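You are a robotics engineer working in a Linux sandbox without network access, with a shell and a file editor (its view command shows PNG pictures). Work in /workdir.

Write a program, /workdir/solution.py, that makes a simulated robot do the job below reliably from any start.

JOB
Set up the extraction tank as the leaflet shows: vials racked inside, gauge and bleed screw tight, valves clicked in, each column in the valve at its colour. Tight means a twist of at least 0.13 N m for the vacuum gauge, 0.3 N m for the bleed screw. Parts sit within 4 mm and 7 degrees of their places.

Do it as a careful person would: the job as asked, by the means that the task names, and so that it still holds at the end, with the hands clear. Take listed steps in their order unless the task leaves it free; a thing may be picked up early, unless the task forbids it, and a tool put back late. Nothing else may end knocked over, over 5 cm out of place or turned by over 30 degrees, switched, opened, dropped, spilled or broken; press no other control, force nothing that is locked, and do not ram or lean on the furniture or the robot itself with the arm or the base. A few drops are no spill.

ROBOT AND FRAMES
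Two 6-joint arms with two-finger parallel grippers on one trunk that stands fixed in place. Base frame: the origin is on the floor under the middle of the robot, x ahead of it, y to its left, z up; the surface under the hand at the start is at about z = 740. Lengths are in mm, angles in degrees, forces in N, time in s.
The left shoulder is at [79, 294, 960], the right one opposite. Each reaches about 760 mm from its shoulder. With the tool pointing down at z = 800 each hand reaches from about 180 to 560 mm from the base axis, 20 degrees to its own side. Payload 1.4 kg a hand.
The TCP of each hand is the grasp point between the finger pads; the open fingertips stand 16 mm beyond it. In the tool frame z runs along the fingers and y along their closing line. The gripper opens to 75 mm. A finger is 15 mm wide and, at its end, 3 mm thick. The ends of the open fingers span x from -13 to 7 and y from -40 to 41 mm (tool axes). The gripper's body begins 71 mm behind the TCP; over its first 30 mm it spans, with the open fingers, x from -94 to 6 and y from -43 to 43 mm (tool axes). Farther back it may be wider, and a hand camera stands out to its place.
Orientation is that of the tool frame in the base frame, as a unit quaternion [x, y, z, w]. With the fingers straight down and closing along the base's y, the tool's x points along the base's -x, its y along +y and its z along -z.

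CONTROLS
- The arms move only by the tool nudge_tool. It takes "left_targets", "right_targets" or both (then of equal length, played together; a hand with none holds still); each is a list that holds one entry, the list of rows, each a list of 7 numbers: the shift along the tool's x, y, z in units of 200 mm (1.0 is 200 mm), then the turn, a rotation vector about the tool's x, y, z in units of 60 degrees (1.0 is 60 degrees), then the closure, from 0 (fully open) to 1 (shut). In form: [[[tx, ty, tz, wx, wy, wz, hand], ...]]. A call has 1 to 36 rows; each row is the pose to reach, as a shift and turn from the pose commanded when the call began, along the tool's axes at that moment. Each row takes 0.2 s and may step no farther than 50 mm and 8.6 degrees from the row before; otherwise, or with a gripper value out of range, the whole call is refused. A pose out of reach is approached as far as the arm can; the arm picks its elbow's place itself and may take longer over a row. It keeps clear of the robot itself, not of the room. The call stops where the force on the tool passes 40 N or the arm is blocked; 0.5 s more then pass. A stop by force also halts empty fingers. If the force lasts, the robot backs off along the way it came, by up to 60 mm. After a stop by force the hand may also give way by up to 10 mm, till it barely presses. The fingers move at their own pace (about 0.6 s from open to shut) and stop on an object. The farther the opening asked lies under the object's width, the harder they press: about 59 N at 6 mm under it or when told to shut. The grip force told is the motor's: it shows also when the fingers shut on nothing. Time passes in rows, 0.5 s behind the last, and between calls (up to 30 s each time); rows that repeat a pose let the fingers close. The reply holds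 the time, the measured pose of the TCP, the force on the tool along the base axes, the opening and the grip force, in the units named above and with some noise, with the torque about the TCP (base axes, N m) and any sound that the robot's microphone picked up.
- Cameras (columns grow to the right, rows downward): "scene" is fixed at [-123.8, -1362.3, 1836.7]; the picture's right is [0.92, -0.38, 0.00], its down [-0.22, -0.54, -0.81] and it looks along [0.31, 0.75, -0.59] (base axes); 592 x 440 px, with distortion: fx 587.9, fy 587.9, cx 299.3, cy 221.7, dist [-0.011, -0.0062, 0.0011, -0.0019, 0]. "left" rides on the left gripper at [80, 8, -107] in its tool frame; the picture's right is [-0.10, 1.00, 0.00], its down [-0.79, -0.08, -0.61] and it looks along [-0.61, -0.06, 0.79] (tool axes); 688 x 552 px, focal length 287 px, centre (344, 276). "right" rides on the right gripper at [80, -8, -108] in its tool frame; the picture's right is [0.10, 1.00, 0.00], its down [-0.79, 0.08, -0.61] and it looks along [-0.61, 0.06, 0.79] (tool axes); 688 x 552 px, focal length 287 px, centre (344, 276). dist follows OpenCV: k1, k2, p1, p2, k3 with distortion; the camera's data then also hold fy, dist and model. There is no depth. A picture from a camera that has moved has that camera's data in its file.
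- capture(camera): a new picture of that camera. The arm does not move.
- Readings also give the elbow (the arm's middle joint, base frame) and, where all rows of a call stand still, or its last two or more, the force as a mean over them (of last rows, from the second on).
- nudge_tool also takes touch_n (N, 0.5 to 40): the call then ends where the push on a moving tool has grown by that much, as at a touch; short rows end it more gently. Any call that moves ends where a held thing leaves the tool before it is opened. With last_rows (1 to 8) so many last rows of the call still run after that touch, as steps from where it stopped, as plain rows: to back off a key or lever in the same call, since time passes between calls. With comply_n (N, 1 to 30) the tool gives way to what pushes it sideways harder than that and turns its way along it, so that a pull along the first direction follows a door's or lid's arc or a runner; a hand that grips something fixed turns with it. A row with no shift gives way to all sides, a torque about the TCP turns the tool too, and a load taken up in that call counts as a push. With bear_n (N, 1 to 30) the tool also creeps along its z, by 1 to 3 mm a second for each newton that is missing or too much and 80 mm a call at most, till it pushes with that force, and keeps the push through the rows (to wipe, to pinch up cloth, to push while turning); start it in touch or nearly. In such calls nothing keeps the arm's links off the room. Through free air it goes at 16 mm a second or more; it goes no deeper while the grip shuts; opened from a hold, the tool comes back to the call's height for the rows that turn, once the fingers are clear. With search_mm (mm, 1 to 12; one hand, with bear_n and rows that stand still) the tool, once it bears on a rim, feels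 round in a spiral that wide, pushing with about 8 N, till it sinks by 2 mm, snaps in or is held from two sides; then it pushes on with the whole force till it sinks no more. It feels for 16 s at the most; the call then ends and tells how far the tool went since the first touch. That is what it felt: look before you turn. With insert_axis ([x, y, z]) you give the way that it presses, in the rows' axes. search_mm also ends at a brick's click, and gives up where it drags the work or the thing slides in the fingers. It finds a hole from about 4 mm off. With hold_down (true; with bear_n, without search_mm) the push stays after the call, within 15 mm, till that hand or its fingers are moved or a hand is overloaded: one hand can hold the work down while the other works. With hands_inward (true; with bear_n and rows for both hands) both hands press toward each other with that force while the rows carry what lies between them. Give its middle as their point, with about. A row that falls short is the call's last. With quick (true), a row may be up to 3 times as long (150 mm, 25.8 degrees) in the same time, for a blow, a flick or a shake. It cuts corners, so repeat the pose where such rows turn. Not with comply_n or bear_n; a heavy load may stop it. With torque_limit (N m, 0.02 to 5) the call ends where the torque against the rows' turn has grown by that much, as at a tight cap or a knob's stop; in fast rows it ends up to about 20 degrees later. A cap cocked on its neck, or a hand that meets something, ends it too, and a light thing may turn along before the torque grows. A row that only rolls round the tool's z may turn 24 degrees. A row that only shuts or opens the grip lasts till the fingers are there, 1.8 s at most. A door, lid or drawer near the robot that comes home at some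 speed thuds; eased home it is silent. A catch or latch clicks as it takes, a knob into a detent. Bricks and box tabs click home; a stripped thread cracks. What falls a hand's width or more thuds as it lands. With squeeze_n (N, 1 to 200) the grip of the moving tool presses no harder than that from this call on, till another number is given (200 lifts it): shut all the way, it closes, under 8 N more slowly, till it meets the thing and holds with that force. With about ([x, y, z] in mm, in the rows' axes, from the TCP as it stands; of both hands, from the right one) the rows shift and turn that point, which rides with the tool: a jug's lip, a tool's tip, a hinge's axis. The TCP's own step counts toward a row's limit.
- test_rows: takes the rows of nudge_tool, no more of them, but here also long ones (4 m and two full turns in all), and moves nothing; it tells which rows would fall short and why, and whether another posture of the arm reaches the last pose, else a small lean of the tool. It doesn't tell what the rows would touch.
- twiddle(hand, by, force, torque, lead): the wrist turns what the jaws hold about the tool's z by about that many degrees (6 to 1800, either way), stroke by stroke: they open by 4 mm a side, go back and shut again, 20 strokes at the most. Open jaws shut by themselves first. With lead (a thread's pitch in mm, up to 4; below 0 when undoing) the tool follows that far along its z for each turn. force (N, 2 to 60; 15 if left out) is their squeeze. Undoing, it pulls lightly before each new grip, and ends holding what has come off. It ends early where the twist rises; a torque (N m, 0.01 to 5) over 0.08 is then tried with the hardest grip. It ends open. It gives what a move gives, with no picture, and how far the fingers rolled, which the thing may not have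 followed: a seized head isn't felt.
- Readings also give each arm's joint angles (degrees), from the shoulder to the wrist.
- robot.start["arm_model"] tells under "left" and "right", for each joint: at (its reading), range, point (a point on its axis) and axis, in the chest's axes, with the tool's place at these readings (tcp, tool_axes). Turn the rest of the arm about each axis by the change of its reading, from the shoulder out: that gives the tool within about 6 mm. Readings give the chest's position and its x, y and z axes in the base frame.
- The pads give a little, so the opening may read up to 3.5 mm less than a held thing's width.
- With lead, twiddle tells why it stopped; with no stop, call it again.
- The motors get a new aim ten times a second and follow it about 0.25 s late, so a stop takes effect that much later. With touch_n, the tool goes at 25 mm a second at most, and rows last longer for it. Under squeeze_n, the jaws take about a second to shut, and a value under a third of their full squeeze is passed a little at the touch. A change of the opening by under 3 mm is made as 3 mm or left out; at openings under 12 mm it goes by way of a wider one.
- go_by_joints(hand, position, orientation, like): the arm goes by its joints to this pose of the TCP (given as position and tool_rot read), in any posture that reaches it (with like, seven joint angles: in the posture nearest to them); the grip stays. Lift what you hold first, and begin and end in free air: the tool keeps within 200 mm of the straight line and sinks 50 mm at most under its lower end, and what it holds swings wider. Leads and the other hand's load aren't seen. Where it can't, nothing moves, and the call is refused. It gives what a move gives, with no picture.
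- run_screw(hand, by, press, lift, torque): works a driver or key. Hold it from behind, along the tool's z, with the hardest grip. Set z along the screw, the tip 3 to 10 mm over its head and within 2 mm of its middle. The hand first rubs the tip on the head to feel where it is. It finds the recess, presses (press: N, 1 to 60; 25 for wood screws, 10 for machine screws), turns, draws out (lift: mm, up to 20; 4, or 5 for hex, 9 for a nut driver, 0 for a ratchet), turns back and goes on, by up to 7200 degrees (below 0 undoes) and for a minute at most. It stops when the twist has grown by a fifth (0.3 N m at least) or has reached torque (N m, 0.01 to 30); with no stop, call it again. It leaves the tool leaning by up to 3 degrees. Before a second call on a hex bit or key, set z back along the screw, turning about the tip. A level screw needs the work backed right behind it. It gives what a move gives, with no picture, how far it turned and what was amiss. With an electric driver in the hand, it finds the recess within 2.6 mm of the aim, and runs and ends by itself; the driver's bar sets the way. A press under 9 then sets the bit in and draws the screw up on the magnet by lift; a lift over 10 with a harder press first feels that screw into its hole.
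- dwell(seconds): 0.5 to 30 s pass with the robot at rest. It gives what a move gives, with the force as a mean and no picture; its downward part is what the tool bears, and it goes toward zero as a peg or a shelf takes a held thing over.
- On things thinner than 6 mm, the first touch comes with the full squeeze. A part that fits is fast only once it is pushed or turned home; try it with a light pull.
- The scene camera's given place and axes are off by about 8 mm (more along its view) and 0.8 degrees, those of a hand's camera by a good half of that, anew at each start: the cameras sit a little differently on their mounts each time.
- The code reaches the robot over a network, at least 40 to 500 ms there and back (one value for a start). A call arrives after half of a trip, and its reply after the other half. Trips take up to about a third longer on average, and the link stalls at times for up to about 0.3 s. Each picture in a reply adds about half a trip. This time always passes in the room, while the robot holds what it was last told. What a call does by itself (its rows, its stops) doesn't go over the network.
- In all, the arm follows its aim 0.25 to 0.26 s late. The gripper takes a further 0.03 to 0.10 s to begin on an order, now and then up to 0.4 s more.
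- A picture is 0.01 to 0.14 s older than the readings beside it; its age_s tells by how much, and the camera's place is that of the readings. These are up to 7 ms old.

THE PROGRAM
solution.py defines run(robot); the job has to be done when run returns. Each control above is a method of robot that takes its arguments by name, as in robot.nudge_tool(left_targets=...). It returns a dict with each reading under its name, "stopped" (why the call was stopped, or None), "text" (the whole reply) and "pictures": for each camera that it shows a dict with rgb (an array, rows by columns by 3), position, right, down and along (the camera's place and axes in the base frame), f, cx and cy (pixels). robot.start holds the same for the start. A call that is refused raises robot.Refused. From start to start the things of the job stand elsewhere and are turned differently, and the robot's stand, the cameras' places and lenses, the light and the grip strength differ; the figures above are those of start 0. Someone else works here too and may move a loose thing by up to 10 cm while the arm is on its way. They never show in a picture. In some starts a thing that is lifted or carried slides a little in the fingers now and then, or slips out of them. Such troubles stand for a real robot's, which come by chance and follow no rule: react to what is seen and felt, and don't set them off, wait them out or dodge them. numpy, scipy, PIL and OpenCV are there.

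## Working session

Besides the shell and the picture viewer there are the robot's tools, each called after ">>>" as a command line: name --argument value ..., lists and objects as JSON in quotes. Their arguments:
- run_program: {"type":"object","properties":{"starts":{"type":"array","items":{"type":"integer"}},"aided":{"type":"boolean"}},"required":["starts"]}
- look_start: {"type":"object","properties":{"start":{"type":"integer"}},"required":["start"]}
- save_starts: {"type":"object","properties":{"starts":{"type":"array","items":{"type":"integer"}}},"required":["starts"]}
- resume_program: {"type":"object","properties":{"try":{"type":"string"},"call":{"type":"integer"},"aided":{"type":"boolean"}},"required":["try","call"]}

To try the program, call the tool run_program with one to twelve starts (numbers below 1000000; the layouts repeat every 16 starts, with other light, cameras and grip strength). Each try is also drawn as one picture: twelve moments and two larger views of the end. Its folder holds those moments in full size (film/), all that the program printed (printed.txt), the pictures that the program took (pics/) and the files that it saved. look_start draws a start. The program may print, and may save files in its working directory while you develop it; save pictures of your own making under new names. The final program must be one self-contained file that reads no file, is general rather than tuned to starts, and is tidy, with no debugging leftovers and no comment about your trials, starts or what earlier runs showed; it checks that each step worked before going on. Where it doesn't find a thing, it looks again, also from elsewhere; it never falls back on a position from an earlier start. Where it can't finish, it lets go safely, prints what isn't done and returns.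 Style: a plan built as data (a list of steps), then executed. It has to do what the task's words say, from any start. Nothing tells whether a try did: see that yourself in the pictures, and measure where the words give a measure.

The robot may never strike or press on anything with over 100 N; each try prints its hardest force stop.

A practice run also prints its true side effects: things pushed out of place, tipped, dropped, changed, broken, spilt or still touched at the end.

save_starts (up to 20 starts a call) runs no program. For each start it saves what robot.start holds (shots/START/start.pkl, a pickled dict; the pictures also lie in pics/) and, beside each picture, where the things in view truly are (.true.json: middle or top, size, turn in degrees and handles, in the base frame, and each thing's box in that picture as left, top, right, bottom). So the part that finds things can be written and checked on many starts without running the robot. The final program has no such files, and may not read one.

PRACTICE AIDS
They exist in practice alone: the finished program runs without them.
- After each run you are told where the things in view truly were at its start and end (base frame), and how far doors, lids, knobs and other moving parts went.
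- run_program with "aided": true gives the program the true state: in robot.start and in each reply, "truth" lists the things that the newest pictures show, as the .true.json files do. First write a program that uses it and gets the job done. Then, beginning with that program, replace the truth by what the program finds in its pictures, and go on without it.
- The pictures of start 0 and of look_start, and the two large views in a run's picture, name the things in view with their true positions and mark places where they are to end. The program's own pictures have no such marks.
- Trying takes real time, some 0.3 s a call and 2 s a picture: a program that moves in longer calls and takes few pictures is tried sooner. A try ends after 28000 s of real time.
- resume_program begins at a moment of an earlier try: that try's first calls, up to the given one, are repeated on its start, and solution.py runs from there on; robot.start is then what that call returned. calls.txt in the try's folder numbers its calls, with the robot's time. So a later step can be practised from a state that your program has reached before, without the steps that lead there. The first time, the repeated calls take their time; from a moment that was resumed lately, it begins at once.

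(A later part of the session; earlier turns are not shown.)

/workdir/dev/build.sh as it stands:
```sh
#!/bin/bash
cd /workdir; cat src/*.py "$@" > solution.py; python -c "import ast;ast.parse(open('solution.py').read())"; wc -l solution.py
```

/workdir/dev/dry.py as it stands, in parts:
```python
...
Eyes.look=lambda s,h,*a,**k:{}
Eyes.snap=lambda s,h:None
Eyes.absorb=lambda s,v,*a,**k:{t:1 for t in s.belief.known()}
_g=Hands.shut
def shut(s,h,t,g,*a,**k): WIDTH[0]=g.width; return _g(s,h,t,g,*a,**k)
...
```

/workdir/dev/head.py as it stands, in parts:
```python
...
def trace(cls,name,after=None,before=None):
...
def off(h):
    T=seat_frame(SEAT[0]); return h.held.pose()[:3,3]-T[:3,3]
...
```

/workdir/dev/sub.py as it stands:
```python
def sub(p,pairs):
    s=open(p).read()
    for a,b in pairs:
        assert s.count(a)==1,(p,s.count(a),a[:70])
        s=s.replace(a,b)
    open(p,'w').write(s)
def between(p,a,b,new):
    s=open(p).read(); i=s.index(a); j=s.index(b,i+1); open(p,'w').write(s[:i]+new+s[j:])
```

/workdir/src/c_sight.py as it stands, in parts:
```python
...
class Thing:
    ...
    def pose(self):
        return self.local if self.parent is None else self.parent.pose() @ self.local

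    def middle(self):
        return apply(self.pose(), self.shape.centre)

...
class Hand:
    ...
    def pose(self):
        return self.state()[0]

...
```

```bash
cd /workdir; cat dev/head.py
```

```text
# ======== development only
import pickle, time, sys, traceback, re
np.set_printoptions(precision=1,suppress=True,linewidth=190)
LOG=open('log.txt','w'); REC=[None]; LOOKS=[]; TRUTH=[]; STATES=[]
def say(*a): print('%4d %5.0f'%(len(REC[0].calls),REC[0].clock) if REC[0] else '',*a,file=LOG,flush=True)
class Recorder:
    """keeps every call and reply, so that a run can be replayed offline"""
    def __init__(s,robot): s.r=robot; s.start=robot.start; s.Refused=robot.Refused; s.calls=[]; s.npic=0; s.clock=0; REC[0]=s
    def __getattr__(s,name):
        def call(**k):
            if s.clock>min(LIMIT,T0[0]+STEP_LIMIT): raise Overtime()
            try: r=getattr(s.r,name)(**k)
            except s.r.Refused as e: s.calls.append((name,k,str(e))); say('REFUSED',name,e); raise
            small=r
            if r.get('pictures'): small={**r,'pictures':{n:{**p,'rgb':s.npic} for n,p in r['pictures'].items()}}
            s.calls.append((name,k,small)); s.npic+=name=='capture'; s.clock=r.get('clock',s.clock)
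            if r.get('truth'): TRUTH[:]=r['truth']
            if name not in('capture','test_rows'):
                t=' | '.join(l for l in r['text'].split('\n') if l.strip() and not l.startswith(('stops so','hardest')) and ('reach' in l or not re.match(r'(clock|left|right|chest)[ _:]',l)))
                if t or r['stopped']: say('     <%s>'%name,r['stopped'] or '',t[:400])
            return r
        return call
    def save(s):
        pickle.dump((dict(s.start),s.calls),open('calls.pkl','wb')); pickle.dump(LOOKS,open('looks.pkl','wb')); pickle.dump(STATES,open('states.pkl','wb'))
def dump(belief):
    return dict(things=[(t.kind,None if t.local is None else t.pose(),t.sunk_to,t.lost) for t in belief.things if t.shape],area=belief.area,
                hands={n:(h.errors,h.camera.local) for n,h in belief.hands.items()})
def state(job):
    B=job.belief; idx=lambda t:None if t is None else t.name if isinstance(t,Hand) else B.things.index(t)
    return dict(call=len(REC[0].calls),things=[(t.kind,t.local,idx(t.parent),t.lost,t.sunk_to,t.fast,t.goal and tuple(t.goal._replace(host=idx(t.goal.host)))) for t in B.things],area=B.area,cov=B.cov.astype(np.float32),
                hands={n:dict(errors=h.errors,grey=h.grey,held=idx(h.held),gripped=h.gripped,drive={k:np.copy(v) for k,v in vars(h.drive).items() if k not in('chain','name')}) for n,h in B.hands.items()})
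def restore(job,S):
    B=job.belief; get=lambda i:None if i is None else B.hands[i] if isinstance(i,str) else B.things[i]
    for t,(k,local,parent,lost,sunk,fast,goal) in zip(B.things,S['things']): t.local,t.parent,t.lost,t.sunk_to,t.fast,t.goal=local,get(parent),lost,sunk,fast,goal and Seat(get(goal[0]),*goal[1:])
    B.area,B.cov=S['area'],S['cov'].astype(float)
    for n,h in B.hands.items():
        d=S['hands'][n]; h.errors,h.grey,h.held,h.gripped=d['errors'],d['grey'],get(d['held']),d['gripped']
        for k,v in d['drive'].items(): setattr(h.drive,k,v if v.ndim else v.item())
        h.q,h.opening=h.drive.q,h.drive.opening
def true(name):
    return [(t['centre'],t['yaw'],t['tilt']) for t in TRUTH if name in t['name']]
def which(robot):
    S={0:-123.8,1:343.5,2:180.3,3:-171.7,4:141.2,5:171.1,6:-85.6,7:166.2,8:221.7,9:230.7,10:51.,11:19.2,12:-40.2,13:57.6,14:71.9,15:260.1}
    return min(S,key=lambda k:abs(S[k]-robot.start['pictures']['scene']['position'][0]))
def trace(cls,name,after=None,before=None):
    if not hasattr(cls,name): return
    f=getattr(cls,name)
    def g(self,*a,**k):
        b=before(self,*a,**k) if before else None
        r=f(self,*a,**k)
        if after:
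            t=after(self,r,b,*a,**k)
            if t: say(*t)
        return r
    setattr(cls,name,g)
def rel(t,seat):
    return t.pose()[:3,3]-seat_frame(seat)[:3,3], 'lean %.1f'%offset_from(t,seat)[2]
def posed(T): return '(%d %d %d y%.0f p%.0f)'%(*T[:3,3],heading(T[:3,1])-90,np.degrees(np.arctan2(T[:3,2]@cross(T[:3,1],UP),-T[2,2])))
def alpha(g): return np.degrees(np.arctan2(g.frame[0,2],-g.frame[2,2]))
def _look(s,r,b,hand,*a,**k):
    LOOKS.append(dict(call=len(REC[0].calls),eye=hand.camera.pose(),things=[(t.kind,t.pose(),r.get(t)) for t in s.belief.known()]))
    held=[h.held for h in s.belief.hands.values() if h.held]
    o=['  look',hand.name[0],' '.join('%s%.2f'%(t.kind[:3],v) for t,v in r.items() if v<.6 or t in held)]
    if held and b is not None: o+=['shift',held[0].local[:3,3]-b[:3,3],'%.1fdeg'%gap(held[0].local,b)[1]]
    return o
trace(Eyes,'look',_look,lambda s,hand,*a,**k:next((h.held.local for h in s.belief.hands.values() if h.held),None))
trace(Eyes,'side_look',lambda s,r,b,h,p:['  side look',b,'->',off(h),'lean %.1f'%offset_from(h.held,SEAT[0])[2]],lambda s,h,p:off(h))
trace(Eyes,'relocate',lambda s,r,b,t,*a,**k:['  RELOCATED' if t.lost or b is None or norm(b-t.middle())>4 else '  stays',t.kind,b,'->',t.middle(),'axis',t.pose()[:3,2],'LOST'*bool(t.lost),t.parent and t.parent.kind],lambda s,t,*a,**k:(say('  relocate',t.kind),None if t.local is None else t.middle())[1])
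trace(Eyes,'check_lengthwise',lambda s,r,b,v,t:norm(t.middle()-b)>1 and ['  SLID',t.kind,b,'->',t.middle()],lambda s,v,t:t.middle())
trace(Eyes,'bears_out',lambda s,r,b,t,v:['  found' if r else '  PHANTOM',t.kind,t.middle()])
trace(Eyes,'comb',None,lambda s,t,*a:say('  COMB',t.kind))
trace(Eyes,'shows',lambda s,r,b,t,sights:not r and ['  not shown',t.kind,[round(sh[t],2) for _,sh in sights if t in sh]])
trace(Planner,'plan',lambda s,r,b,seat,*a,**k:[' plan',s.thing.kind,s.thing.middle(),'axis',s.thing.pose()[:3,2]]+([r[1].name,'a%.0f w%.0f'%(alpha(r[2]),r[2].width),apply(r[2].frame,PADS),'cost %.1f'%r[0],'' if r[3] is seat else 'STOP %s %s'%(seat_frame(r[3])[:3,3],r[3].host and r[3].host.kind)] if r else ['NO PLAN'])+['TIGHT'*(s.tight<0),'%.1fs'%(time.process_time()-b)],lambda *a,**k:time.process_time())
trace(Hands,'upright_grip',lambda s,r,b,t,*a:[' upright',t.kind,r[0].name,'a%.0f'%alpha(r[1]),apply(r[1].frame,PADS)])
trace(Hands,'straddle',lambda s,r,b,h,t,g,*a,**k:['  straddle',posed(r.frame),'err',(h.pose()-r.frame)[:3,3],'open %.0f'%r.opening] if r else ['  MOVED',t.kind])
trace(Hands,'grasp',lambda s,r,b,h,t,g,*a,**k:r and ['  grasp %.1f/%.1f %.0fN'%(h.opening,g.width,h.drive.grip_force)])
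trace(Hands,'carry',lambda s,r,b,h,seat,*a,**k:['  carry',posed(h.pose()),'open %.1f'%h.opening,*rel(h.held,seat)])
SEAT=[None]
trace(Hands,'carry',None,lambda s,h,seat:SEAT.__setitem__(0,seat))
trace(Hands,'click',None,lambda s,h,t,g,seat:SEAT.__setitem__(0,seat))
def off(h):
    T=seat_frame(SEAT[0]); return h.held.pose()[:3,3]-T[:3,3]
trace(Hands,'lower',lambda s,r,b,h,g,*a,**k:['   lower',b,'->',off(h),'F',h.drive.force],lambda s,h,g,*a,**k:off(h))
trace(Hands,'bear',lambda s,r,b,h,f0,f1:f1 and h.held and ['    push %.0f'%f1,off(h),'F',h.drive.force,'lean %.1f'%offset_from(h.held,SEAT[0])[2]])
trace(Hands,'swing',lambda s,r,b,h,T,c,a0,a1,n=0,*a,**k:n and ['   swing %.0f..%.0f'%(a0,a1),r,'at %.0f'%np.degrees(angle_about(UP,T[:3,1],h.pose()[:3,1])),'ft %.2f'%h.drive.torque[2],'err',(h.pose()-turned(T,c,a1))[:3,3],'o %.1f %.0fN'%(h.opening,h.drive.grip_force)])
trace(Hands,'feels_bench',lambda s,r,b,h,x,y:['  bench at %.0f'%x,r])
trace(Hands,'has_entered',lambda s,r,b,h,seat,*a,**k:['  entered' if r else '  NOT ENTERED',*rel(h.held,seat),'fast'*bool(h.held.fast)])
trace(Hands,'transfer',lambda s,r,b,h,t,g,seat:[' put' if r else ' NOT PUT',t.kind,*rel(t,seat)])
trace(Hands,'tighten',lambda s,r,b,t,seat:[' tightened',t.kind,*rel(t,seat)])
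trace(Hands,'abandon',None,lambda s,h:say('  ABANDON',h.held.kind))
trace(Hands,'draw',lambda s,r,b,t,g,*a,**k:[' drawn',b,'->',t.pose()[:3,3],'goal',g[:3,3],'yaw %.1f'%heading(t.pose()[:3,0])],lambda s,t,*a,**k:t.pose()[:3,3])
LIMIT=2700; STEP_LIMIT=620; T0=[0]
class Overtime(Exception): pass
def execute(robot,plan,S=None):
    robot=Recorder(robot); job=Job(robot); failed=0
    if S: restore(job,S)
    try:
        for step in plan:
            say('STEP',step[0]); T0[0]=robot.clock; STATES.append((step[0],state(job)))
            if not perform(robot,job,*step):
                STATES.append(('failed',state(job))); print('FAILED',step[0]); failed+=1
                break
            if step[1] is Job.survey: pickle.dump(dump(job.belief),open('survey.pkl','wb')); say('lost',[t.kind for t in job.belief.things if t.lost])
            robot.save()
        perform(robot,job,'clear',Job.stand_clear)
        for t in job.belief.known():
            if t.parent is not None: say('final',t.kind,t.local[:3,3],t.local[:3,2]*57)
    except Exception: say(traceback.format_exc()); print(traceback.format_exc()[-300:])
    finally: robot.save(); _print('clock %.0f pics %d cpu %.0f'%(robot.clock,robot.npic,time.process_time()))
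def run(robot): execute(robot,PLAN)
_print=print
def print(*a,**k):
    if 'file' not in k: say('PRINT',*a)
    _print(*a,**k)
```

```bash
cd /workdir; PYTHONPATH=dev python - <<'E'
from sub import sub
sub('dev/dry.py',[("Eyes.snap=lambda s,h:None\n","Eyes.snap=lambda s,h:None\nEyes.has_come_along=lambda *a:False\n")])
E
export OPENBLAS_NUM_THREADS=1; cd dev; (timeout 550 python dry.py 0 3 5 6 10 > /tmp/d1.txt 2>&1 &) ; timeout 550 python dry.py 15 1 2 4 7 > /tmp/d2.txt 2>&1; sleep 15; cat /tmp/d1.txt /tmp/d2.txt
```

```text
== 0
clock 0 pics 0 cpu 46
== 3
clock 0 pics 0 cpu 110
== 5
clock 0 pics 0 cpu 170
== 6
clock 0 pics 0 cpu 227
== 10
== 15
clock 0 pics 0 cpu 49
== 1
clock 0 pics 0 cpu 93
== 2
clock 0 pics 0 cpu 163
== 4
clock 0 pics 0 cpu 216
== 7
clock 0 pics 0 cpu 256
```

```bash
cd /workdir; cat /tmp/d1.txt | tail -2; grep -l "PRINT\|Traceback" /tmp/dry{0,3,5,6,10,15,1,2,4,7}.txt; PYTHONPATH=dev python - <<'E'
from sub import sub
sub('dev/head.py',[("LIMIT=2700; STEP_LIMIT=620;","""trace(Eyes,'check_ends',lambda s,r,b,v,t:b@t.pose()[:3,2]<0 and ['  FLIPPED',t.kind,t.middle()],lambda s,v,t:t.pose()[:3,2])
trace(Eyes,'has_come_along',lambda s,r,b,*a:r and ['  CAME ALONG'])
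trace(Hands,'sink',lambda s,r,b,h,*a:['   sink',b,'->',off(h),'F',h.drive.force],lambda s,h,*a:off(h))
LIMIT=3000; STEP_LIMIT=620;""")])
E
rm -rf src_v14; cp -r src src_v14; dev/build.sh dev/head.py
```

```text
clock 0 pics 0 cpu 227
== 10
2842 solution.py
```

```bash
sleep 20; cat /tmp/d1.txt | tail -2; tail -5 /tmp/dry10.txt; pgrep -af dry.py
```

```text
== 10
clock 0 pics 0 cpu 287
   0     0 final red [-68.    0.   38.6] [ 0. -0. 57.]
   0     0 final yellow [-34.    0.   38.6] [ 0. -0. 57.]
   0     0 final green [ 0.   0.  38.6] [ 0. -0. 57.]
   0     0 final blue [34.  -0.  38.6] [ 0. -0. 57.]
   0     0 final purple [68.   0.  38.6] [ 0. -0. 57.]
```

>>> run_program --starts '[23,27,28,29,32,33,34,36,37,41,42,47]' --aided true

```text
start 23: the program ran to its end; ended at 2430 s after 1155 calls; force stops 0; side effects: none; picture: runs/014_start23/film.png
truly, at the start (base frame, mm): vacuum tank middle [622.0, -61.0, 788.0], turned -91.0 degrees; vial rack middle [375.0, -115.0, 775.0], turned -88.0 degrees; tank lid middle [489.0, -85.0, 758.0], turned -100.0 degrees; collection vial middle [450.0, -263.0, 778.0], turned -92.0 degrees; extraction column middle [513.0, 192.0, 781.0], turned -90.0 degrees; collection vial middle [498.0, -264.0, 778.0], turned -92.0 degrees; extraction column middle [337.0, 252.0, 775.0], turned -48.0 degrees; collection vial middle [546.0, -265.0, 778.0], turned -92.0 degrees; extraction column middle [616.0, 289.0, 775.0], turned 72.0 degrees; collection vial middle [594.0, -267.0, 778.0], turned -92.0 degrees; extraction column middle [411.0, 275.0, 775.0], turned -56.0 degrees; collection vial middle [642.0, -268.0, 778.0], turned -92.0 degrees; extraction column middle [573.0, 256.0, 775.0], turned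 139.0 degrees; vacuum gauge middle [466.0, -420.0, 756.0], turned -117.0 degrees; bleed screw middle [610.0, -325.0, 753.0], turned -122.0 degrees; flow valve middle [317.0, 160.0, 747.0], turned 16.0 degrees
truly, at the end (base frame, mm): vacuum tank middle [426.0, -61.0, 788.0], turned -90.0 degrees; vial rack middle [426.0, -61.0, 791.0], turned -89.0 degrees; tank lid middle [427.0, -60.0, 848.0], turned -90.0 degrees; extraction column middle [426.0, 8.0, 903.0], turned 85.0 degrees; extraction column middle [427.0, -27.0, 903.0], turned -93.0 degrees; extraction column middle [427.0, -60.0, 903.0], turned -19.0 degrees; extraction column middle [427.0, -94.0, 903.0], turned -132.0 degrees; extraction column middle [427.0, -127.0, 903.0], turned 79.0 degrees; vacuum gauge middle [427.0, 52.0, 873.0], turned -57.0 degrees; bleed screw middle [427.0, -172.0, 870.0], turned -108.0 degrees; flow valve middle [427.0, -94.0, 862.0], turned -165.0 degrees; flow valve middle [427.0, -128.0, 862.0], turned -165.0 degrees; clamp ring middle [372.0, 420.0, 750.0], turned -90.0 degrees; clamp ring middle [372.0, 512.0, 750.0], turned -90.0 degrees; hose coupling middle [372.0, -470.0, 746.0], turned -90.0 degrees; filter funnel middle [396.0, 328.0, 772.0], turned -90.0 degrees
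Trying again, since the vial doesn't go into the rack.
Trying again, since the fingers don't get round the vial.
Trying again, since the fingers don't get round the vial.
clock 2430 pics 230 cpu 199

start 27: the program ran to its end; ended at 2213 s after 873 calls; force stops 1, the hardest at 40 N; side effects: none; picture: runs/014_start27/film.png
truly, at the start (base frame, mm): vacuum tank middle [627.0, -111.0, 788.0], turned -88.0 degrees; vial rack middle [351.0, -109.0, 775.0], turned -88.0 degrees; tank lid middle [479.0, -124.0, 758.0], turned -95.0 degrees; collection vial middle [392.0, -307.0, 778.0], turned -87.0 degrees; extraction column middle [639.0, 190.0, 775.0], turned 35.0 degrees; collection vial middle [440.0, -305.0, 778.0], turned -87.0 degrees; extraction column middle [348.0, 190.0, 775.0], turned -159.0 degrees; collection vial middle [488.0, -302.0, 778.0], turned -87.0 degrees; extraction column middle [689.0, 149.0, 775.0], turned 116.0 degrees; collection vial middle [536.0, -299.0, 778.0], turned -87.0 degrees; extraction column middle [394.0, 180.0, 775.0], turned 133.0 degrees; collection vial middle [584.0, -297.0, 778.0], turned -87.0 degrees; extraction column middle [480.0, 198.0, 775.0], turned 117.0 degrees; vacuum gauge middle [449.0, -432.0, 756.0], turned -62.0 degrees; bleed screw middle [556.0, -398.0, 753.0], turned -118.0 degrees; flow valve middle [343.0, 41.0, 747.0], turned -14.0 degrees
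truly, at the end (base frame, mm): vacuum tank middle [416.0, -119.0, 788.0], turned -90.0 degrees; vial rack middle [416.0, -121.0, 791.0], turned -90.0 degrees; tank lid middle [416.0, -120.0, 848.0], turned -90.0 degrees; collection vial middle [415.0, -189.0, 793.0], turned -90.0 degrees; extraction column middle [639.0, 190.0, 775.0], turned 35.0 degrees; collection vial middle [415.0, -155.0, 793.0], turned -90.0 degrees; extraction column middle [348.0, 190.0, 775.0], turned -159.0 degrees; extraction column middle [689.0, 149.0, 775.0], turned 116.0 degrees; extraction column middle [394.0, 180.0, 775.0], turned 133.0 degrees; extraction column middle [480.0, 198.0, 775.0], turned 117.0 degrees; vacuum gauge middle [416.0, -8.0, 873.0], turned -17.0 degrees; bleed screw middle [416.0, -232.0, 870.0], turned -88.0 degrees; flow valve middle [416.0, -86.0, 862.0], turned -151.0 degrees; flow valve middle [179.0, -42.0, 53.0], turned -41.0 degrees; flow valve middle [416.0, -52.0, 862.0], turned -113.0 degrees; flow valve middle [494.0, -375.0, 747.0], turned 0.0 degrees
Trying again, since the valve is nowhere to be seen.
.body.robot.capture(camera=hand.name)["pictures"][hand.name]
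              ~~~~~~~~~~~~~~~~~~~~~~~^^^^^^^^^^^^^^^^^^
  File "solution.py", line 2736, in call
    if s.clock>min(LIMIT,T0[0]+STEP_LIMIT): raise Overtime()
                                            ^^^^^^^^^^^^^^^^
<run_path>.Overtime

clock 2212 pics 193 cpu 248

start 28: the program ran to its end; ended at 1952 s after 967 calls; force stops 1, the hardest at 40 N; side effects: none; picture: runs/014_start28/film.png
truly, at the start (base frame, mm): vacuum tank middle [578.0, -113.0, 788.0], turned -101.0 degrees; vial rack middle [309.0, -111.0, 775.0], turned -91.0 degrees; tank lid middle [434.0, -149.0, 758.0], turned -86.0 degrees; collection vial middle [324.0, -333.0, 778.0], turned -90.0 degrees; extraction column middle [488.0, 127.0, 781.0], turned -93.0 degrees; collection vial middle [372.0, -333.0, 778.0], turned -90.0 degrees; extraction column middle [400.0, 210.0, 775.0], turned 13.0 degrees; collection vial middle [420.0, -333.0, 778.0], turned -90.0 degrees; extraction column middle [614.0, 67.0, 775.0], turned -155.0 degrees; collection vial middle [468.0, -333.0, 778.0], turned -90.0 degrees; extraction column middle [392.0, 132.0, 781.0], turned -93.0 degrees; collection vial middle [516.0, -333.0, 778.0], turned -90.0 degrees; extraction column middle [495.0, 222.0, 775.0], turned 36.0 degrees; vacuum gauge middle [372.0, -463.0, 756.0], turned 173.0 degrees; bleed screw middle [472.0, -399.0, 753.0], turned -170.0 degrees; flow valve middle [321.0, 43.0, 747.0], turned 73.0 degrees
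truly, at the end (base frame, mm): vacuum tank middle [414.0, -140.0, 788.0], turned -90.0 degrees; vial rack middle [412.0, -140.0, 791.0], turned -90.0 degrees; tank lid middle [414.0, -140.0, 848.0], turned -90.0 degrees; extraction column middle [413.0, -72.0, 903.0], turned -107.0 degrees; collection vial middle [412.0, -107.0, 793.0], turned 0.0 degrees; extraction column middle [414.0, -106.0, 903.0], turned 25.0 degrees; collection vial middle [412.0, -141.0, 793.0], turned -90.0 degrees; extraction column middle [414.0, -140.0, 903.0], turned 176.0 degrees; collection vial middle [412.0, -174.0, 793.0], turned -75.0 degrees; extraction column middle [413.0, -174.0, 903.0], turned 28.0 degrees; collection vial middle [413.0, -208.0, 793.0], turned -90.0 degrees; extraction column middle [414.0, -209.0, 903.0], turned 6.0 degrees; vacuum gauge middle [413.0, -28.0, 873.0], turned -140.0 degrees; bleed screw middle [414.0, -252.0, 870.0], turned -153.0 degrees; flow valve middle [413.0, -106.0, 862.0], turned -150.0 degrees; flow valve middle [414.0, -174.0, 862.0], turned -165.0 degrees
Trying again, since there is no room for the hand at the yellow column.
clock 1951 pics 189 cpu 183

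start 29: the program ran to its end; ended at 1831 s after 876 calls; force stops 0; side effects: none; picture: runs/014_start29/film.png
truly, at the start (base frame, mm): vacuum tank middle [482.0, -157.0, 788.0], turned -94.0 degrees; vial rack middle [221.0, -184.0, 775.0], turned -84.0 degrees; tank lid middle [322.0, -158.0, 758.0], turned -90.0 degrees; collection vial middle [256.0, -363.0, 778.0], turned -89.0 degrees; extraction column middle [363.0, 92.0, 781.0], turned -90.0 degrees; collection vial middle [304.0, -362.0, 778.0], turned -89.0 degrees; extraction column middle [196.0, 138.0, 775.0], turned -106.0 degrees; collection vial middle [352.0, -361.0, 778.0], turned -89.0 degrees; extraction column middle [477.0, 99.0, 775.0], turned 122.0 degrees; collection vial middle [400.0, -360.0, 778.0], turned -89.0 degrees; extraction column middle [297.0, 157.0, 775.0], turned -11.0 degrees; collection vial middle [448.0, -359.0, 778.0], turned -89.0 degrees; extraction column middle [426.0, 178.0, 775.0], turned -169.0 degrees; vacuum gauge middle [282.0, -487.0, 756.0], turned 175.0 degrees; bleed screw middle [493.0, -453.0, 753.0], turned -94.0 degrees; flow valve middle [231.0, 51.0, 747.0], turned -173.0 degrees
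truly, at the end (base frame, mm): vacuum tank middle [406.0, -154.0, 788.0], turned -90.0 degrees; vial rack middle [405.0, -153.0, 791.0], turned -90.0 degrees; tank lid middle [406.0, -154.0, 848.0], turned -90.0 degrees; collection vial middle [406.0, -221.0, 793.0], turned -76.0 degrees; extraction column middle [406.0, -86.0, 903.0], turned -103.0 degrees; collection vial middle [405.0, -187.0, 793.0], turned -59.0 degrees; extraction column middle [407.0, -120.0, 904.0], turned -161.0 degrees; collection vial middle [406.0, -153.0, 793.0], turned -87.0 degrees; extraction column middle [406.0, -154.0, 903.0], turned 136.0 degrees; collection vial middle [405.0, -119.0, 793.0], turned -33.0 degrees; extraction column middle [406.0, -189.0, 903.0], turned -56.0 degrees; extraction column middle [406.0, -221.0, 904.0], turned -169.0 degrees; vacuum gauge middle [407.0, -42.0, 873.0], turned -153.0 degrees; bleed screw middle [406.0, -266.0, 870.0], turned -79.0 degrees; flow valve middle [406.0, -189.0, 862.0], turned 164.0 degrees; flow valve middle [407.0, -86.0, 862.0], turned 151.0 degrees
Trying again, since the screw has slipped out.
Trying again, since the fingers don't get round the valve.
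clock 1831 pics 170 cpu 165

start 32: the program ran to its end; ended at 1927 s after 961 calls; force stops 0; side effects: none; picture: runs/014_start32/film.png
truly, at the start (base frame, mm): vacuum tank middle [592.0, -125.0, 788.0], turned -94.0 degrees; vial rack middle [350.0, -142.0, 775.0], turned -93.0 degrees; tank lid middle [470.0, -125.0, 758.0], turned -93.0 degrees; collection vial middle [338.0, -340.0, 778.0], turned -90.0 degrees; extraction column middle [411.0, 189.0, 775.0], turned -176.0 degrees; collection vial middle [386.0, -340.0, 778.0], turned -90.0 degrees; extraction column middle [299.0, 201.0, 775.0], turned 143.0 degrees; collection vial middle [434.0, -340.0, 778.0], turned -90.0 degrees; extraction column middle [609.0, 93.0, 775.0], turned -32.0 degrees; collection vial middle [482.0, -339.0, 778.0], turned -90.0 degrees; extraction column middle [407.0, 228.0, 775.0], turned 77.0 degrees; collection vial middle [530.0, -339.0, 778.0], turned -90.0 degrees; extraction column middle [392.0, 139.0, 781.0], turned -89.0 degrees; vacuum gauge middle [487.0, -488.0, 756.0], turned -168.0 degrees; bleed screw middle [508.0, -401.0, 753.0], turned 106.0 degrees; flow valve middle [279.0, -4.0, 747.0], turned 172.0 degrees
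truly, at the end (base frame, mm): vacuum tank middle [417.0, -124.0, 788.0], turned -90.0 degrees; vial rack middle [416.0, -123.0, 791.0], turned -90.0 degrees; tank lid middle [418.0, -124.0, 848.0], turned -90.0 degrees; collection vial middle [416.0, -191.0, 793.0], turned -15.0 degrees; extraction column middle [419.0, -55.0, 903.0], turned 152.0 degrees; collection vial middle [416.0, -157.0, 793.0], turned -60.0 degrees; extraction column middle [418.0, -89.0, 903.0], turned 114.0 degrees; collection vial middle [415.0, -123.0, 793.0], turned -45.0 degrees; extraction column middle [419.0, -124.0, 903.0], turned -99.0 degrees; collection vial middle [415.0, -90.0, 793.0], turned -45.0 degrees; extraction column middle [419.0, -158.0, 903.0], turned 77.0 degrees; collection vial middle [415.0, -55.0, 793.0], turned -14.0 degrees; extraction column middle [418.0, -192.0, 903.0], turned 29.0 degrees; vacuum gauge middle [418.0, -12.0, 873.0], turned -119.0 degrees; bleed screw middle [418.0, -236.0, 870.0], turned 135.0 degrees; flow valve middle [418.0, -158.0, 862.0], turned -174.0 degrees
Trying again, since the valve doesn't go into the lid.
clock 1927 pics 194 cpu 166

start 33: the program ran to its end; ended at 2332 s after 1076 calls; force stops 0; side effects: none; picture: runs/014_start33/film.png
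truly, at the start (base frame, mm): vacuum tank middle [617.0, -206.0, 788.0], turned -91.0 degrees; vial rack middle [351.0, -259.0, 775.0], turned -91.0 degrees; tank lid middle [473.0, -241.0, 758.0], turned -91.0 degrees; collection vial middle [456.0, -425.0, 778.0], turned -89.0 degrees; extraction column middle [521.0, 105.0, 775.0], turned -29.0 degrees; collection vial middle [504.0, -424.0, 778.0], turned -89.0 degrees; extraction column middle [331.0, 112.0, 775.0], turned 133.0 degrees; collection vial middle [552.0, -423.0, 778.0], turned -89.0 degrees; extraction column middle [690.0, -13.0, 775.0], turned -163.0 degrees; collection vial middle [600.0, -422.0, 778.0], turned -89.0 degrees; extraction column middle [417.0, 42.0, 781.0], turned -90.0 degrees; collection vial middle [648.0, -421.0, 778.0], turned -89.0 degrees; extraction column middle [562.0, 112.0, 775.0], turned 23.0 degrees; vacuum gauge middle [397.0, -492.0, 756.0], turned -100.0 degrees; bleed screw middle [475.0, -519.0, 753.0], turned 163.0 degrees; flow valve middle [344.0, 1.0, 747.0], turned -170.0 degrees
truly, at the end (base frame, mm): vacuum tank middle [421.0, -243.0, 788.0], turned -88.0 degrees; vial rack middle [421.0, -242.0, 791.0], turned -89.0 degrees; tank lid middle [422.0, -244.0, 848.0], turned -88.0 degrees; collection vial middle [420.0, -173.0, 793.0], turned 1.0 degrees; extraction column middle [420.0, -176.0, 903.0], turned -58.0 degrees; collection vial middle [422.0, -309.0, 793.0], turned -150.0 degrees; extraction column middle [421.0, -209.0, 903.0], turned 133.0 degrees; collection vial middle [421.0, -207.0, 793.0], turned -77.0 degrees; extraction column middle [422.0, -243.0, 903.0], turned -147.0 degrees; collection vial middle [421.0, -241.0, 793.0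], turned -77.0 degrees; extraction column middle [422.0, -277.0, 903.0], turned 45.0 degrees; collection vial middle [422.0, -276.0, 793.0], turned -105.0 degrees; extraction column middle [428.0, -311.0, 904.0], turned 53.0 degrees; vacuum gauge middle [418.0, -132.0, 873.0], turned -47.0 degrees; bleed screw middle [425.0, -355.0, 870.0], turned 163.0 degrees; flow valve middle [422.0, -244.0, 862.0], turned -178.0 degrees
Trying again, since the fingers don't get round the valve.
Trying again, since the fingers don't get round the vial.
Trying again, since the fingers don't get round the valve.
Trying again, since the valve hasn't clicked in.
clock 2332 pics 209 cpu 209

start 34: the program ran to its end; ended at 1898 s after 826 calls; force stops 0; side effects: none; picture: runs/014_start34/film.png
truly, at the start (base frame, mm): vacuum tank middle [488.0, -18.0, 788.0], turned -88.0 degrees; vial rack middle [250.0, -12.0, 775.0], turned -89.0 degrees; tank lid middle [344.0, -30.0, 758.0], turned -87.0 degrees; collection vial middle [231.0, -211.0, 778.0], turned -89.0 degrees; extraction column middle [511.0, 214.0, 775.0], turned 90.0 degrees; collection vial middle [279.0, -210.0, 778.0], turned -89.0 degrees; extraction column middle [234.0, 300.0, 775.0], turned 59.0 degrees; collection vial middle [327.0, -209.0, 778.0], turned -89.0 degrees; extraction column middle [401.0, 298.0, 775.0], turned 152.0 degrees; collection vial middle [375.0, -208.0, 778.0], turned -89.0 degrees; extraction column middle [273.0, 325.0, 775.0], turned 76.0 degrees; collection vial middle [423.0, -207.0, 778.0], turned -89.0 degrees; extraction column middle [353.0, 310.0, 775.0], turned 51.0 degrees; vacuum gauge middle [397.0, -374.0, 756.0], turned 82.0 degrees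; bleed screw middle [372.0, -267.0, 753.0], turned -30.0 degrees; flow valve middle [212.0, 197.0, 747.0], turned 12.0 degrees
truly, at the end (base frame, mm): vacuum tank middle [413.0, -19.0, 788.0], turned -90.0 degrees; vial rack middle [411.0, -17.0, 791.0], turned -90.0 degrees; tank lid middle [413.0, -18.0, 848.0], turned -90.0 degrees; collection vial middle [411.0, 51.0, 793.0], turned 2.0 degrees; extraction column middle [511.0, 214.0, 775.0], turned 90.0 degrees; collection vial middle [411.0, 17.0, 793.0], turned -75.0 degrees; extraction column middle [234.0, 300.0, 775.0], turned 59.0 degrees; collection vial middle [411.0, -16.0, 793.0], turned -88.0 degrees; extraction column middle [401.0, 298.0, 775.0], turned 152.0 degrees; collection vial middle [411.0, -51.0, 793.0], turned -89.0 degrees; extraction column middle [273.0, 325.0, 775.0], turned 76.0 degrees; collection vial middle [412.0, -85.0, 793.0], turned -44.0 degrees; extraction column middle [353.0, 310.0, 775.0], turned 51.0 degrees; vacuum gauge middle [413.0, 94.0, 873.0], turned 148.0 degrees; bleed screw middle [413.0, -130.0, 870.0], turned 0.0 degrees; flow valve middle [413.0, 50.0, 862.0], turned -151.0 degrees
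Trying again, since the valve is nowhere to be seen.
Trouble with valve 5 clicked in: the valve is nowhere to be seen.
Trouble with valve 5 clicked in: the valve is nowhere to be seen.
.body.robot.capture(camera=hand.name)["pictures"][hand.name]
              ~~~~~~~~~~~~~~~~~~~~~~~^^^^^^^^^^^^^^^^^^
  File "solution.py", line 2736, in call
    if s.clock>min(LIMIT,T0[0]+STEP_LIMIT): raise Overtime()
                                            ^^^^^^^^^^^^^^^^
<run_path>.Overtime

clock 1898 pics 202 cpu 287

start 36: the program ran to its end; ended at 2041 s after 942 calls; force stops 1, the hardest at 40 N; side effects: none; picture: runs/014_start36/film.png
truly, at the start (base frame, mm): vacuum tank middle [501.0, -217.0, 788.0], turned -92.0 degrees; vial rack middle [269.0, -230.0, 775.0], turned -79.0 degrees; tank lid middle [392.0, -220.0, 758.0], turned -90.0 degrees; collection vial middle [269.0, -412.0, 778.0], turned -90.0 degrees; extraction column middle [444.0, 127.0, 775.0], turned 11.0 degrees; collection vial middle [317.0, -412.0, 778.0], turned -90.0 degrees; extraction column middle [242.0, 107.0, 775.0], turned 107.0 degrees; collection vial middle [365.0, -412.0, 778.0], turned -90.0 degrees; extraction column middle [537.0, 115.0, 775.0], turned 146.0 degrees; collection vial middle [413.0, -412.0, 778.0], turned -90.0 degrees; extraction column middle [373.0, 126.0, 775.0], turned 168.0 degrees; collection vial middle [461.0, -412.0, 778.0], turned -90.0 degrees; extraction column middle [365.0, 42.0, 781.0], turned -90.0 degrees; vacuum gauge middle [422.0, -575.0, 756.0], turned -5.0 degrees; bleed screw middle [520.0, -521.0, 753.0], turned 134.0 degrees; flow valve middle [220.0, -25.0, 747.0], turned 43.0 degrees
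truly, at the end (base frame, mm): vacuum tank middle [415.0, -218.0, 788.0], turned -89.0 degrees; vial rack middle [415.0, -216.0, 791.0], turned -89.0 degrees; tank lid middle [416.0, -217.0, 848.0], turned -89.0 degrees; collection vial middle [413.0, -147.0, 793.0], turned -44.0 degrees; extraction column middle [415.0, -149.0, 904.0], turned -18.0 degrees; collection vial middle [414.0, -182.0, 793.0], turned -60.0 degrees; extraction column middle [415.0, -182.0, 903.0], turned 31.0 degrees; collection vial middle [415.0, -216.0, 793.0], turned -59.0 degrees; extraction column middle [416.0, -218.0, 903.0], turned 132.0 degrees; collection vial middle [415.0, -250.0, 793.0], turned -61.0 degrees; extraction column middle [416.0, -251.0, 903.0], turned 138.0 degrees; collection vial middle [416.0, -284.0, 793.0], turned 0.0 degrees; extraction column middle [417.0, -284.0, 903.0], turned 45.0 degrees; vacuum gauge middle [414.0, -105.0, 873.0], turned 44.0 degrees; bleed screw middle [417.0, -329.0, 870.0], turned 165.0 degrees; flow valve middle [416.0, -217.0, 862.0], turned -120.0 degrees
clock 2041 pics 189 cpu 199

start 37: the program ran to its end; ended at 2981 s after 1269 calls; force stops 0; side effects: none; picture: runs/014_start37/film.png
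truly, at the start (base frame, mm): vacuum tank middle [655.0, -172.0, 788.0], turned -91.0 degrees; vial rack middle [358.0, -193.0, 775.0], turned -87.0 degrees; tank lid middle [487.0, -180.0, 758.0], turned -94.0 degrees; collection vial middle [344.0, -358.0, 778.0], turned -101.0 degrees; extraction column middle [493.0, 150.0, 775.0], turned 148.0 degrees; collection vial middle [391.0, -367.0, 778.0], turned -101.0 degrees; extraction column middle [379.0, 85.0, 781.0], turned -91.0 degrees; collection vial middle [439.0, -377.0, 778.0], turned -101.0 degrees; extraction column middle [553.0, 133.0, 775.0], turned 76.0 degrees; collection vial middle [486.0, -386.0, 778.0], turned -101.0 degrees; extraction column middle [423.0, 164.0, 775.0], turned 9.0 degrees; collection vial middle [533.0, -395.0, 778.0], turned -101.0 degrees; extraction column middle [475.0, 82.0, 781.0], turned -91.0 degrees; vacuum gauge middle [467.0, -568.0, 756.0], turned -80.0 degrees; bleed screw middle [608.0, -506.0, 753.0], turned -117.0 degrees; flow valve middle [324.0, 54.0, 747.0], turned 7.0 degrees
truly, at the end (base frame, mm): vacuum tank middle [427.0, -191.0, 788.0], turned -90.0 degrees; vial rack middle [427.0, -192.0, 791.0], turned -90.0 degrees; tank lid middle [426.0, -190.0, 848.0], turned -90.0 degrees; extraction column middle [426.0, -122.0, 903.0], turned 118.0 degrees; collection vial middle [428.0, -158.0, 793.0], turned -45.0 degrees; extraction column middle [426.0, -156.0, 903.0], turned -121.0 degrees; collection vial middle [427.0, -193.0, 793.0], turned -71.0 degrees; extraction column middle [427.0, -190.0, 903.0], turned 61.0 degrees; collection vial middle [427.0, -227.0, 793.0], turned -73.0 degrees; extraction column middle [428.0, -225.0,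 903.0], turned -6.0 degrees; collection vial middle [426.0, -260.0, 793.0], turned -86.0 degrees; extraction column middle [426.0, -258.0, 903.0], turned -91.0 degrees; vacuum gauge middle [426.0, -78.0, 873.0], turned -32.0 degrees; bleed screw middle [427.0, -302.0, 870.0], turned -100.0 degrees; flow valve middle [426.0, -122.0, 862.0], turned -149.0 degrees; flow valve middle [426.0, -156.0, 862.0], turned -166.0 degrees
Trying again, since the fingers have missed the vial.
Trying again, since the fingers have missed the vial.
Trying again, since the fingers have missed the vial.
Trying again, since the fingers have missed the vial.
Trying again, since the fingers have missed the vial.
Trying again, since the fingers have missed the vial.
Trying again, since the vial has slipped out.
Trying again, since there is no room for the hand at the valve.
Trying again, since the valve doesn't go into the strip.
Trying again, since the fingers don't get round the valve.
clock 2981 pics 288 cpu 239

start 41: the program ran to its end; ended at 1828 s after 846 calls; force stops 0; side effects: none; picture: runs/014_start41/film.png
truly, at the start (base frame, mm): vacuum tank middle [601.0, -31.0, 788.0], turned 87.0 degrees; vial rack middle [315.0, -55.0, 775.0], turned -96.0 degrees; tank lid middle [443.0, -41.0, 758.0], turned -85.0 degrees; collection vial middle [325.0, -222.0, 778.0], turned -91.0 degrees; extraction column middle [596.0, 247.0, 775.0], turned 106.0 degrees; collection vial middle [373.0, -223.0, 778.0], turned -91.0 degrees; extraction column middle [284.0, 337.0, 775.0], turned 13.0 degrees; collection vial middle [421.0, -224.0, 778.0], turned -91.0 degrees; extraction column middle [558.0, 303.0, 775.0], turned -159.0 degrees; collection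 vial middle [469.0, -225.0, 778.0], turned -91.0 degrees; extraction column middle [357.0, 298.0, 775.0], turned -167.0 degrees; collection vial middle [517.0, -226.0, 778.0], turned -91.0 degrees; extraction column middle [415.0, 242.0, 781.0], turned -90.0 degrees; vacuum gauge middle [433.0, -341.0, 756.0], turned 176.0 degrees; bleed screw middle [552.0, -344.0, 753.0], turned 66.0 degrees; flow valve middle [277.0, 165.0, 747.0], turned -99.0 degrees
truly, at the end (base frame, mm): vacuum tank middle [407.0, -52.0, 788.0], turned 90.0 degrees; vial rack middle [405.0, -50.0, 791.0], turned -90.0 degrees; tank lid middle [408.0, -51.0, 848.0], turned -90.0 degrees; extraction column middle [596.0, 247.0, 775.0], turned 106.0 degrees; extraction column middle [284.0, 337.0, 775.0], turned 13.0 degrees; extraction column middle [558.0, 303.0, 775.0], turned -159.0 degrees; extraction column middle [357.0, 298.0, 775.0], turned -167.0 degrees; extraction column middle [415.0, 242.0, 781.0], turned -90.0 degrees; vacuum gauge middle [409.0, 61.0, 873.0], turned -139.0 degrees; bleed screw middle [407.0, -163.0, 870.0], turned 96.0 degrees; flow valve middle [277.0, 165.0, 747.0], turned -99.0 degrees; flow valve middle [409.0, 17.0, 862.0], turned -180.0 degrees; flow valve middle [408.0, -17.0, 863.0], turned -147.0 degrees; flow valve middle [408.0, -51.0, 862.0], turned -179.0 degrees; flow valve middle [408.0, -85.0, 862.0], turned -166.0 degrees; filter funnel middle [346.0, 378.0, 772.0], turned -90.0 degrees
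Trying again, since the fingers don't get round the valve.
Trying again, since the fingers don't get round the valve.
Trying again, since the fingers don't get round the valve.
Trying again, since the fingers don't get round the valve.
Trying again, since the fingers have missed the valve.
Trouble with valve 5 clicked in: no hand can bring the valve to its place.
Trouble with valve 5 clicked in: no hand can bring the valve to its place.
Trouble with valve 5 clicked in: no hand can bring the valve to its place.
FAILED valve 5 clicked in
clock 1828 pics 158 cpu 172

start 42: the program ran to its end; ended at 1086 s after 614 calls; force stops 1, the hardest at 40 N; side effects: mf funnel1 was pushed out of place; spe bleed is still touched; picture: runs/014_start42/film.png
truly, at the start (base frame, mm): vacuum tank middle [608.0, -79.0, 788.0], turned -91.0 degrees; vial rack middle [313.0, -115.0, 775.0], turned -89.0 degrees; tank lid middle [482.0, -98.0, 758.0], turned -93.0 degrees; collection vial middle [449.0, -367.0, 778.0], turned -80.0 degrees; extraction column middle [519.0, 228.0, 781.0], turned -84.0 degrees; collection vial middle [496.0, -358.0, 778.0], turned -80.0 degrees; extraction column middle [371.0, 273.0, 748.0], turned -168.0 degrees; collection vial middle [543.0, -350.0, 778.0], turned -80.0 degrees; extraction column middle [634.0, 204.0, 775.0], turned 139.0 degrees; collection vial middle [591.0, -341.0, 778.0], turned -80.0 degrees; extraction column middle [320.0, 75.0, 775.0], turned 64.0 degrees; collection vial middle [638.0, -333.0, 778.0], turned -80.0 degrees; extraction column middle [467.0, 285.0, 748.0], turned 4.0 degrees; vacuum gauge middle [321.0, -337.0, 756.0], turned -78.0 degrees; bleed screw middle [507.0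, -446.0, 753.0], turned 167.0 degrees; flow valve middle [306.0, 218.0, 747.0], turned 152.0 degrees
truly, at the end (base frame, mm): vacuum tank middle [402.0, -93.0, 788.0], turned -90.0 degrees; vial rack middle [401.0, -92.0, 791.0], turned -90.0 degrees; tank lid middle [402.0, -92.0, 848.0], turned -89.0 degrees; collection vial middle [401.0, -160.0, 793.0], turned -1.0 degrees; extraction column middle [519.0, 228.0, 781.0], turned -84.0 degrees; collection vial middle [400.0, -126.0, 793.0], turned -47.0 degrees; extraction column middle [371.0, 273.0, 748.0], turned -168.0 degrees; collection vial middle [401.0, -92.0, 793.0], turned -33.0 degrees; extraction column middle [634.0, 204.0, 775.0], turned 139.0 degrees; collection vial middle [401.0, -58.0, 793.0], turned -65.0 degrees; extraction column middle [320.0, 75.0, 775.0], turned 64.0 degrees; collection vial middle [400.0, -24.0, 793.0], turned 7.0 degrees; extraction column middle [467.0, 285.0, 748.0], turned 4.0 degrees; vacuum gauge middle [401.0, 20.0, 873.0], turned -3.0 degrees; bleed screw middle [406.0, -205.0, 926.0], turned -170.0 degrees; flow valve middle [306.0, 218.0, 747.0], turned 152.0 degrees
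Trying again, since the screw has slipped out.
Trying again, since the screw doesn't go into the lid.
:
                       ~~~~~~~~~~~~~^^^^^^^^^^^^^^^^^^^^^^^^^^^^^^^^^^^^^^^^^
  File "solution.py", line 1960, in stops
    poses = [(0, 0)] * stands + list(product(range(0, 360, 45), tilts[stands:]))
            ~~~~~~~~~^~~~~~~~
TypeError: can't multiply sequence by non-int of type 'numpy.bool'

clock 1086 pics 143 cpu 116

start 47: the program ran to its end; ended at 1929 s after 888 calls; force stops 0; side effects: mf funnel1 tipped; mf funnel1 was pushed out of place; picture: runs/014_start47/film.png
truly, at the start (base frame, mm): vacuum tank middle [617.0, -74.0, 788.0], turned -92.0 degrees; vial rack middle [357.0, -67.0, 775.0], turned -90.0 degrees; tank lid middle [494.0, -91.0, 758.0], turned 96.0 degrees; collection vial middle [362.0, -283.0, 778.0], turned -84.0 degrees; extraction column middle [622.0, 235.0, 775.0], turned -155.0 degrees; collection vial middle [409.0, -278.0, 778.0], turned -84.0 degrees; extraction column middle [356.0, 255.0, 775.0], turned -30.0 degrees; collection vial middle [457.0, -273.0, 778.0], turned -84.0 degrees; extraction column middle [530.0, 145.0, 760.0], turned -21.0 degrees; collection vial middle [505.0, -268.0, 778.0], turned -84.0 degrees; extraction column middle [541.0, 248.0, 775.0], turned -79.0 degrees; collection vial middle [553.0, -263.0, 778.0], turned -84.0 degrees; extraction column middle [465.0, 192.0, 781.0], turned -90.0 degrees; vacuum gauge middle [354.0, -352.0, 756.0], turned -74.0 degrees; bleed screw middle [461.0, -398.0, 753.0], turned -82.0 degrees; flow valve middle [385.0, 153.0, 747.0], turned 147.0 degrees
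truly, at the end (base frame, mm): vacuum tank middle [426.0, -81.0, 788.0], turned -91.0 degrees; vial rack middle [424.0, -81.0, 791.0], turned -91.0 degrees; tank lid middle [426.0, -80.0, 848.0], turned 89.0 degrees; collection vial middle [423.0, -150.0, 793.0], turned -46.0 degrees; extraction column middle [622.0, 235.0, 775.0], turned -155.0 degrees; extraction column middle [356.0, 255.0, 775.0], turned -30.0 degrees; extraction column middle [530.0, 144.0, 760.0], turned -21.0 degrees; extraction column middle [541.0, 248.0, 775.0], turned -79.0 degrees; extraction column middle [465.0, 192.0, 781.0], turned -90.0 degrees; vacuum gauge middle [424.0, -192.0, 873.0], turned -54.0 degrees; bleed screw middle [427.0, 32.0, 870.0], turned -23.0 degrees; flow valve middle [426.0, -80.0, 862.0], turned 166.0 degrees; flow valve middle [427.0, -12.0, 863.0], turned -122.0 degrees; flow valve middle [426.0, -46.0, 862.0], turned -104.0 degrees; flow valve middle [425.0, -114.0, 863.0], turned -165.0 degrees; hose coupling middle [372.0, -470.0, 746.0], turned -90.0 degrees
Taking another valve, since no hand can bring the valve to its place.
Trying again, since the fingers don't get round the valve.
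Trying again, since the fingers don't get round the valve.
Trouble with valve 5 clicked in: no hand can bring the valve to its place.
Trouble with valve 5 clicked in: no hand can bring the valve to its place.
Trouble with valve 5 clicked in: no hand can bring the valve to its place.
FAILED valve 5 clicked in
clock 1928 pics 201 cpu 255
```

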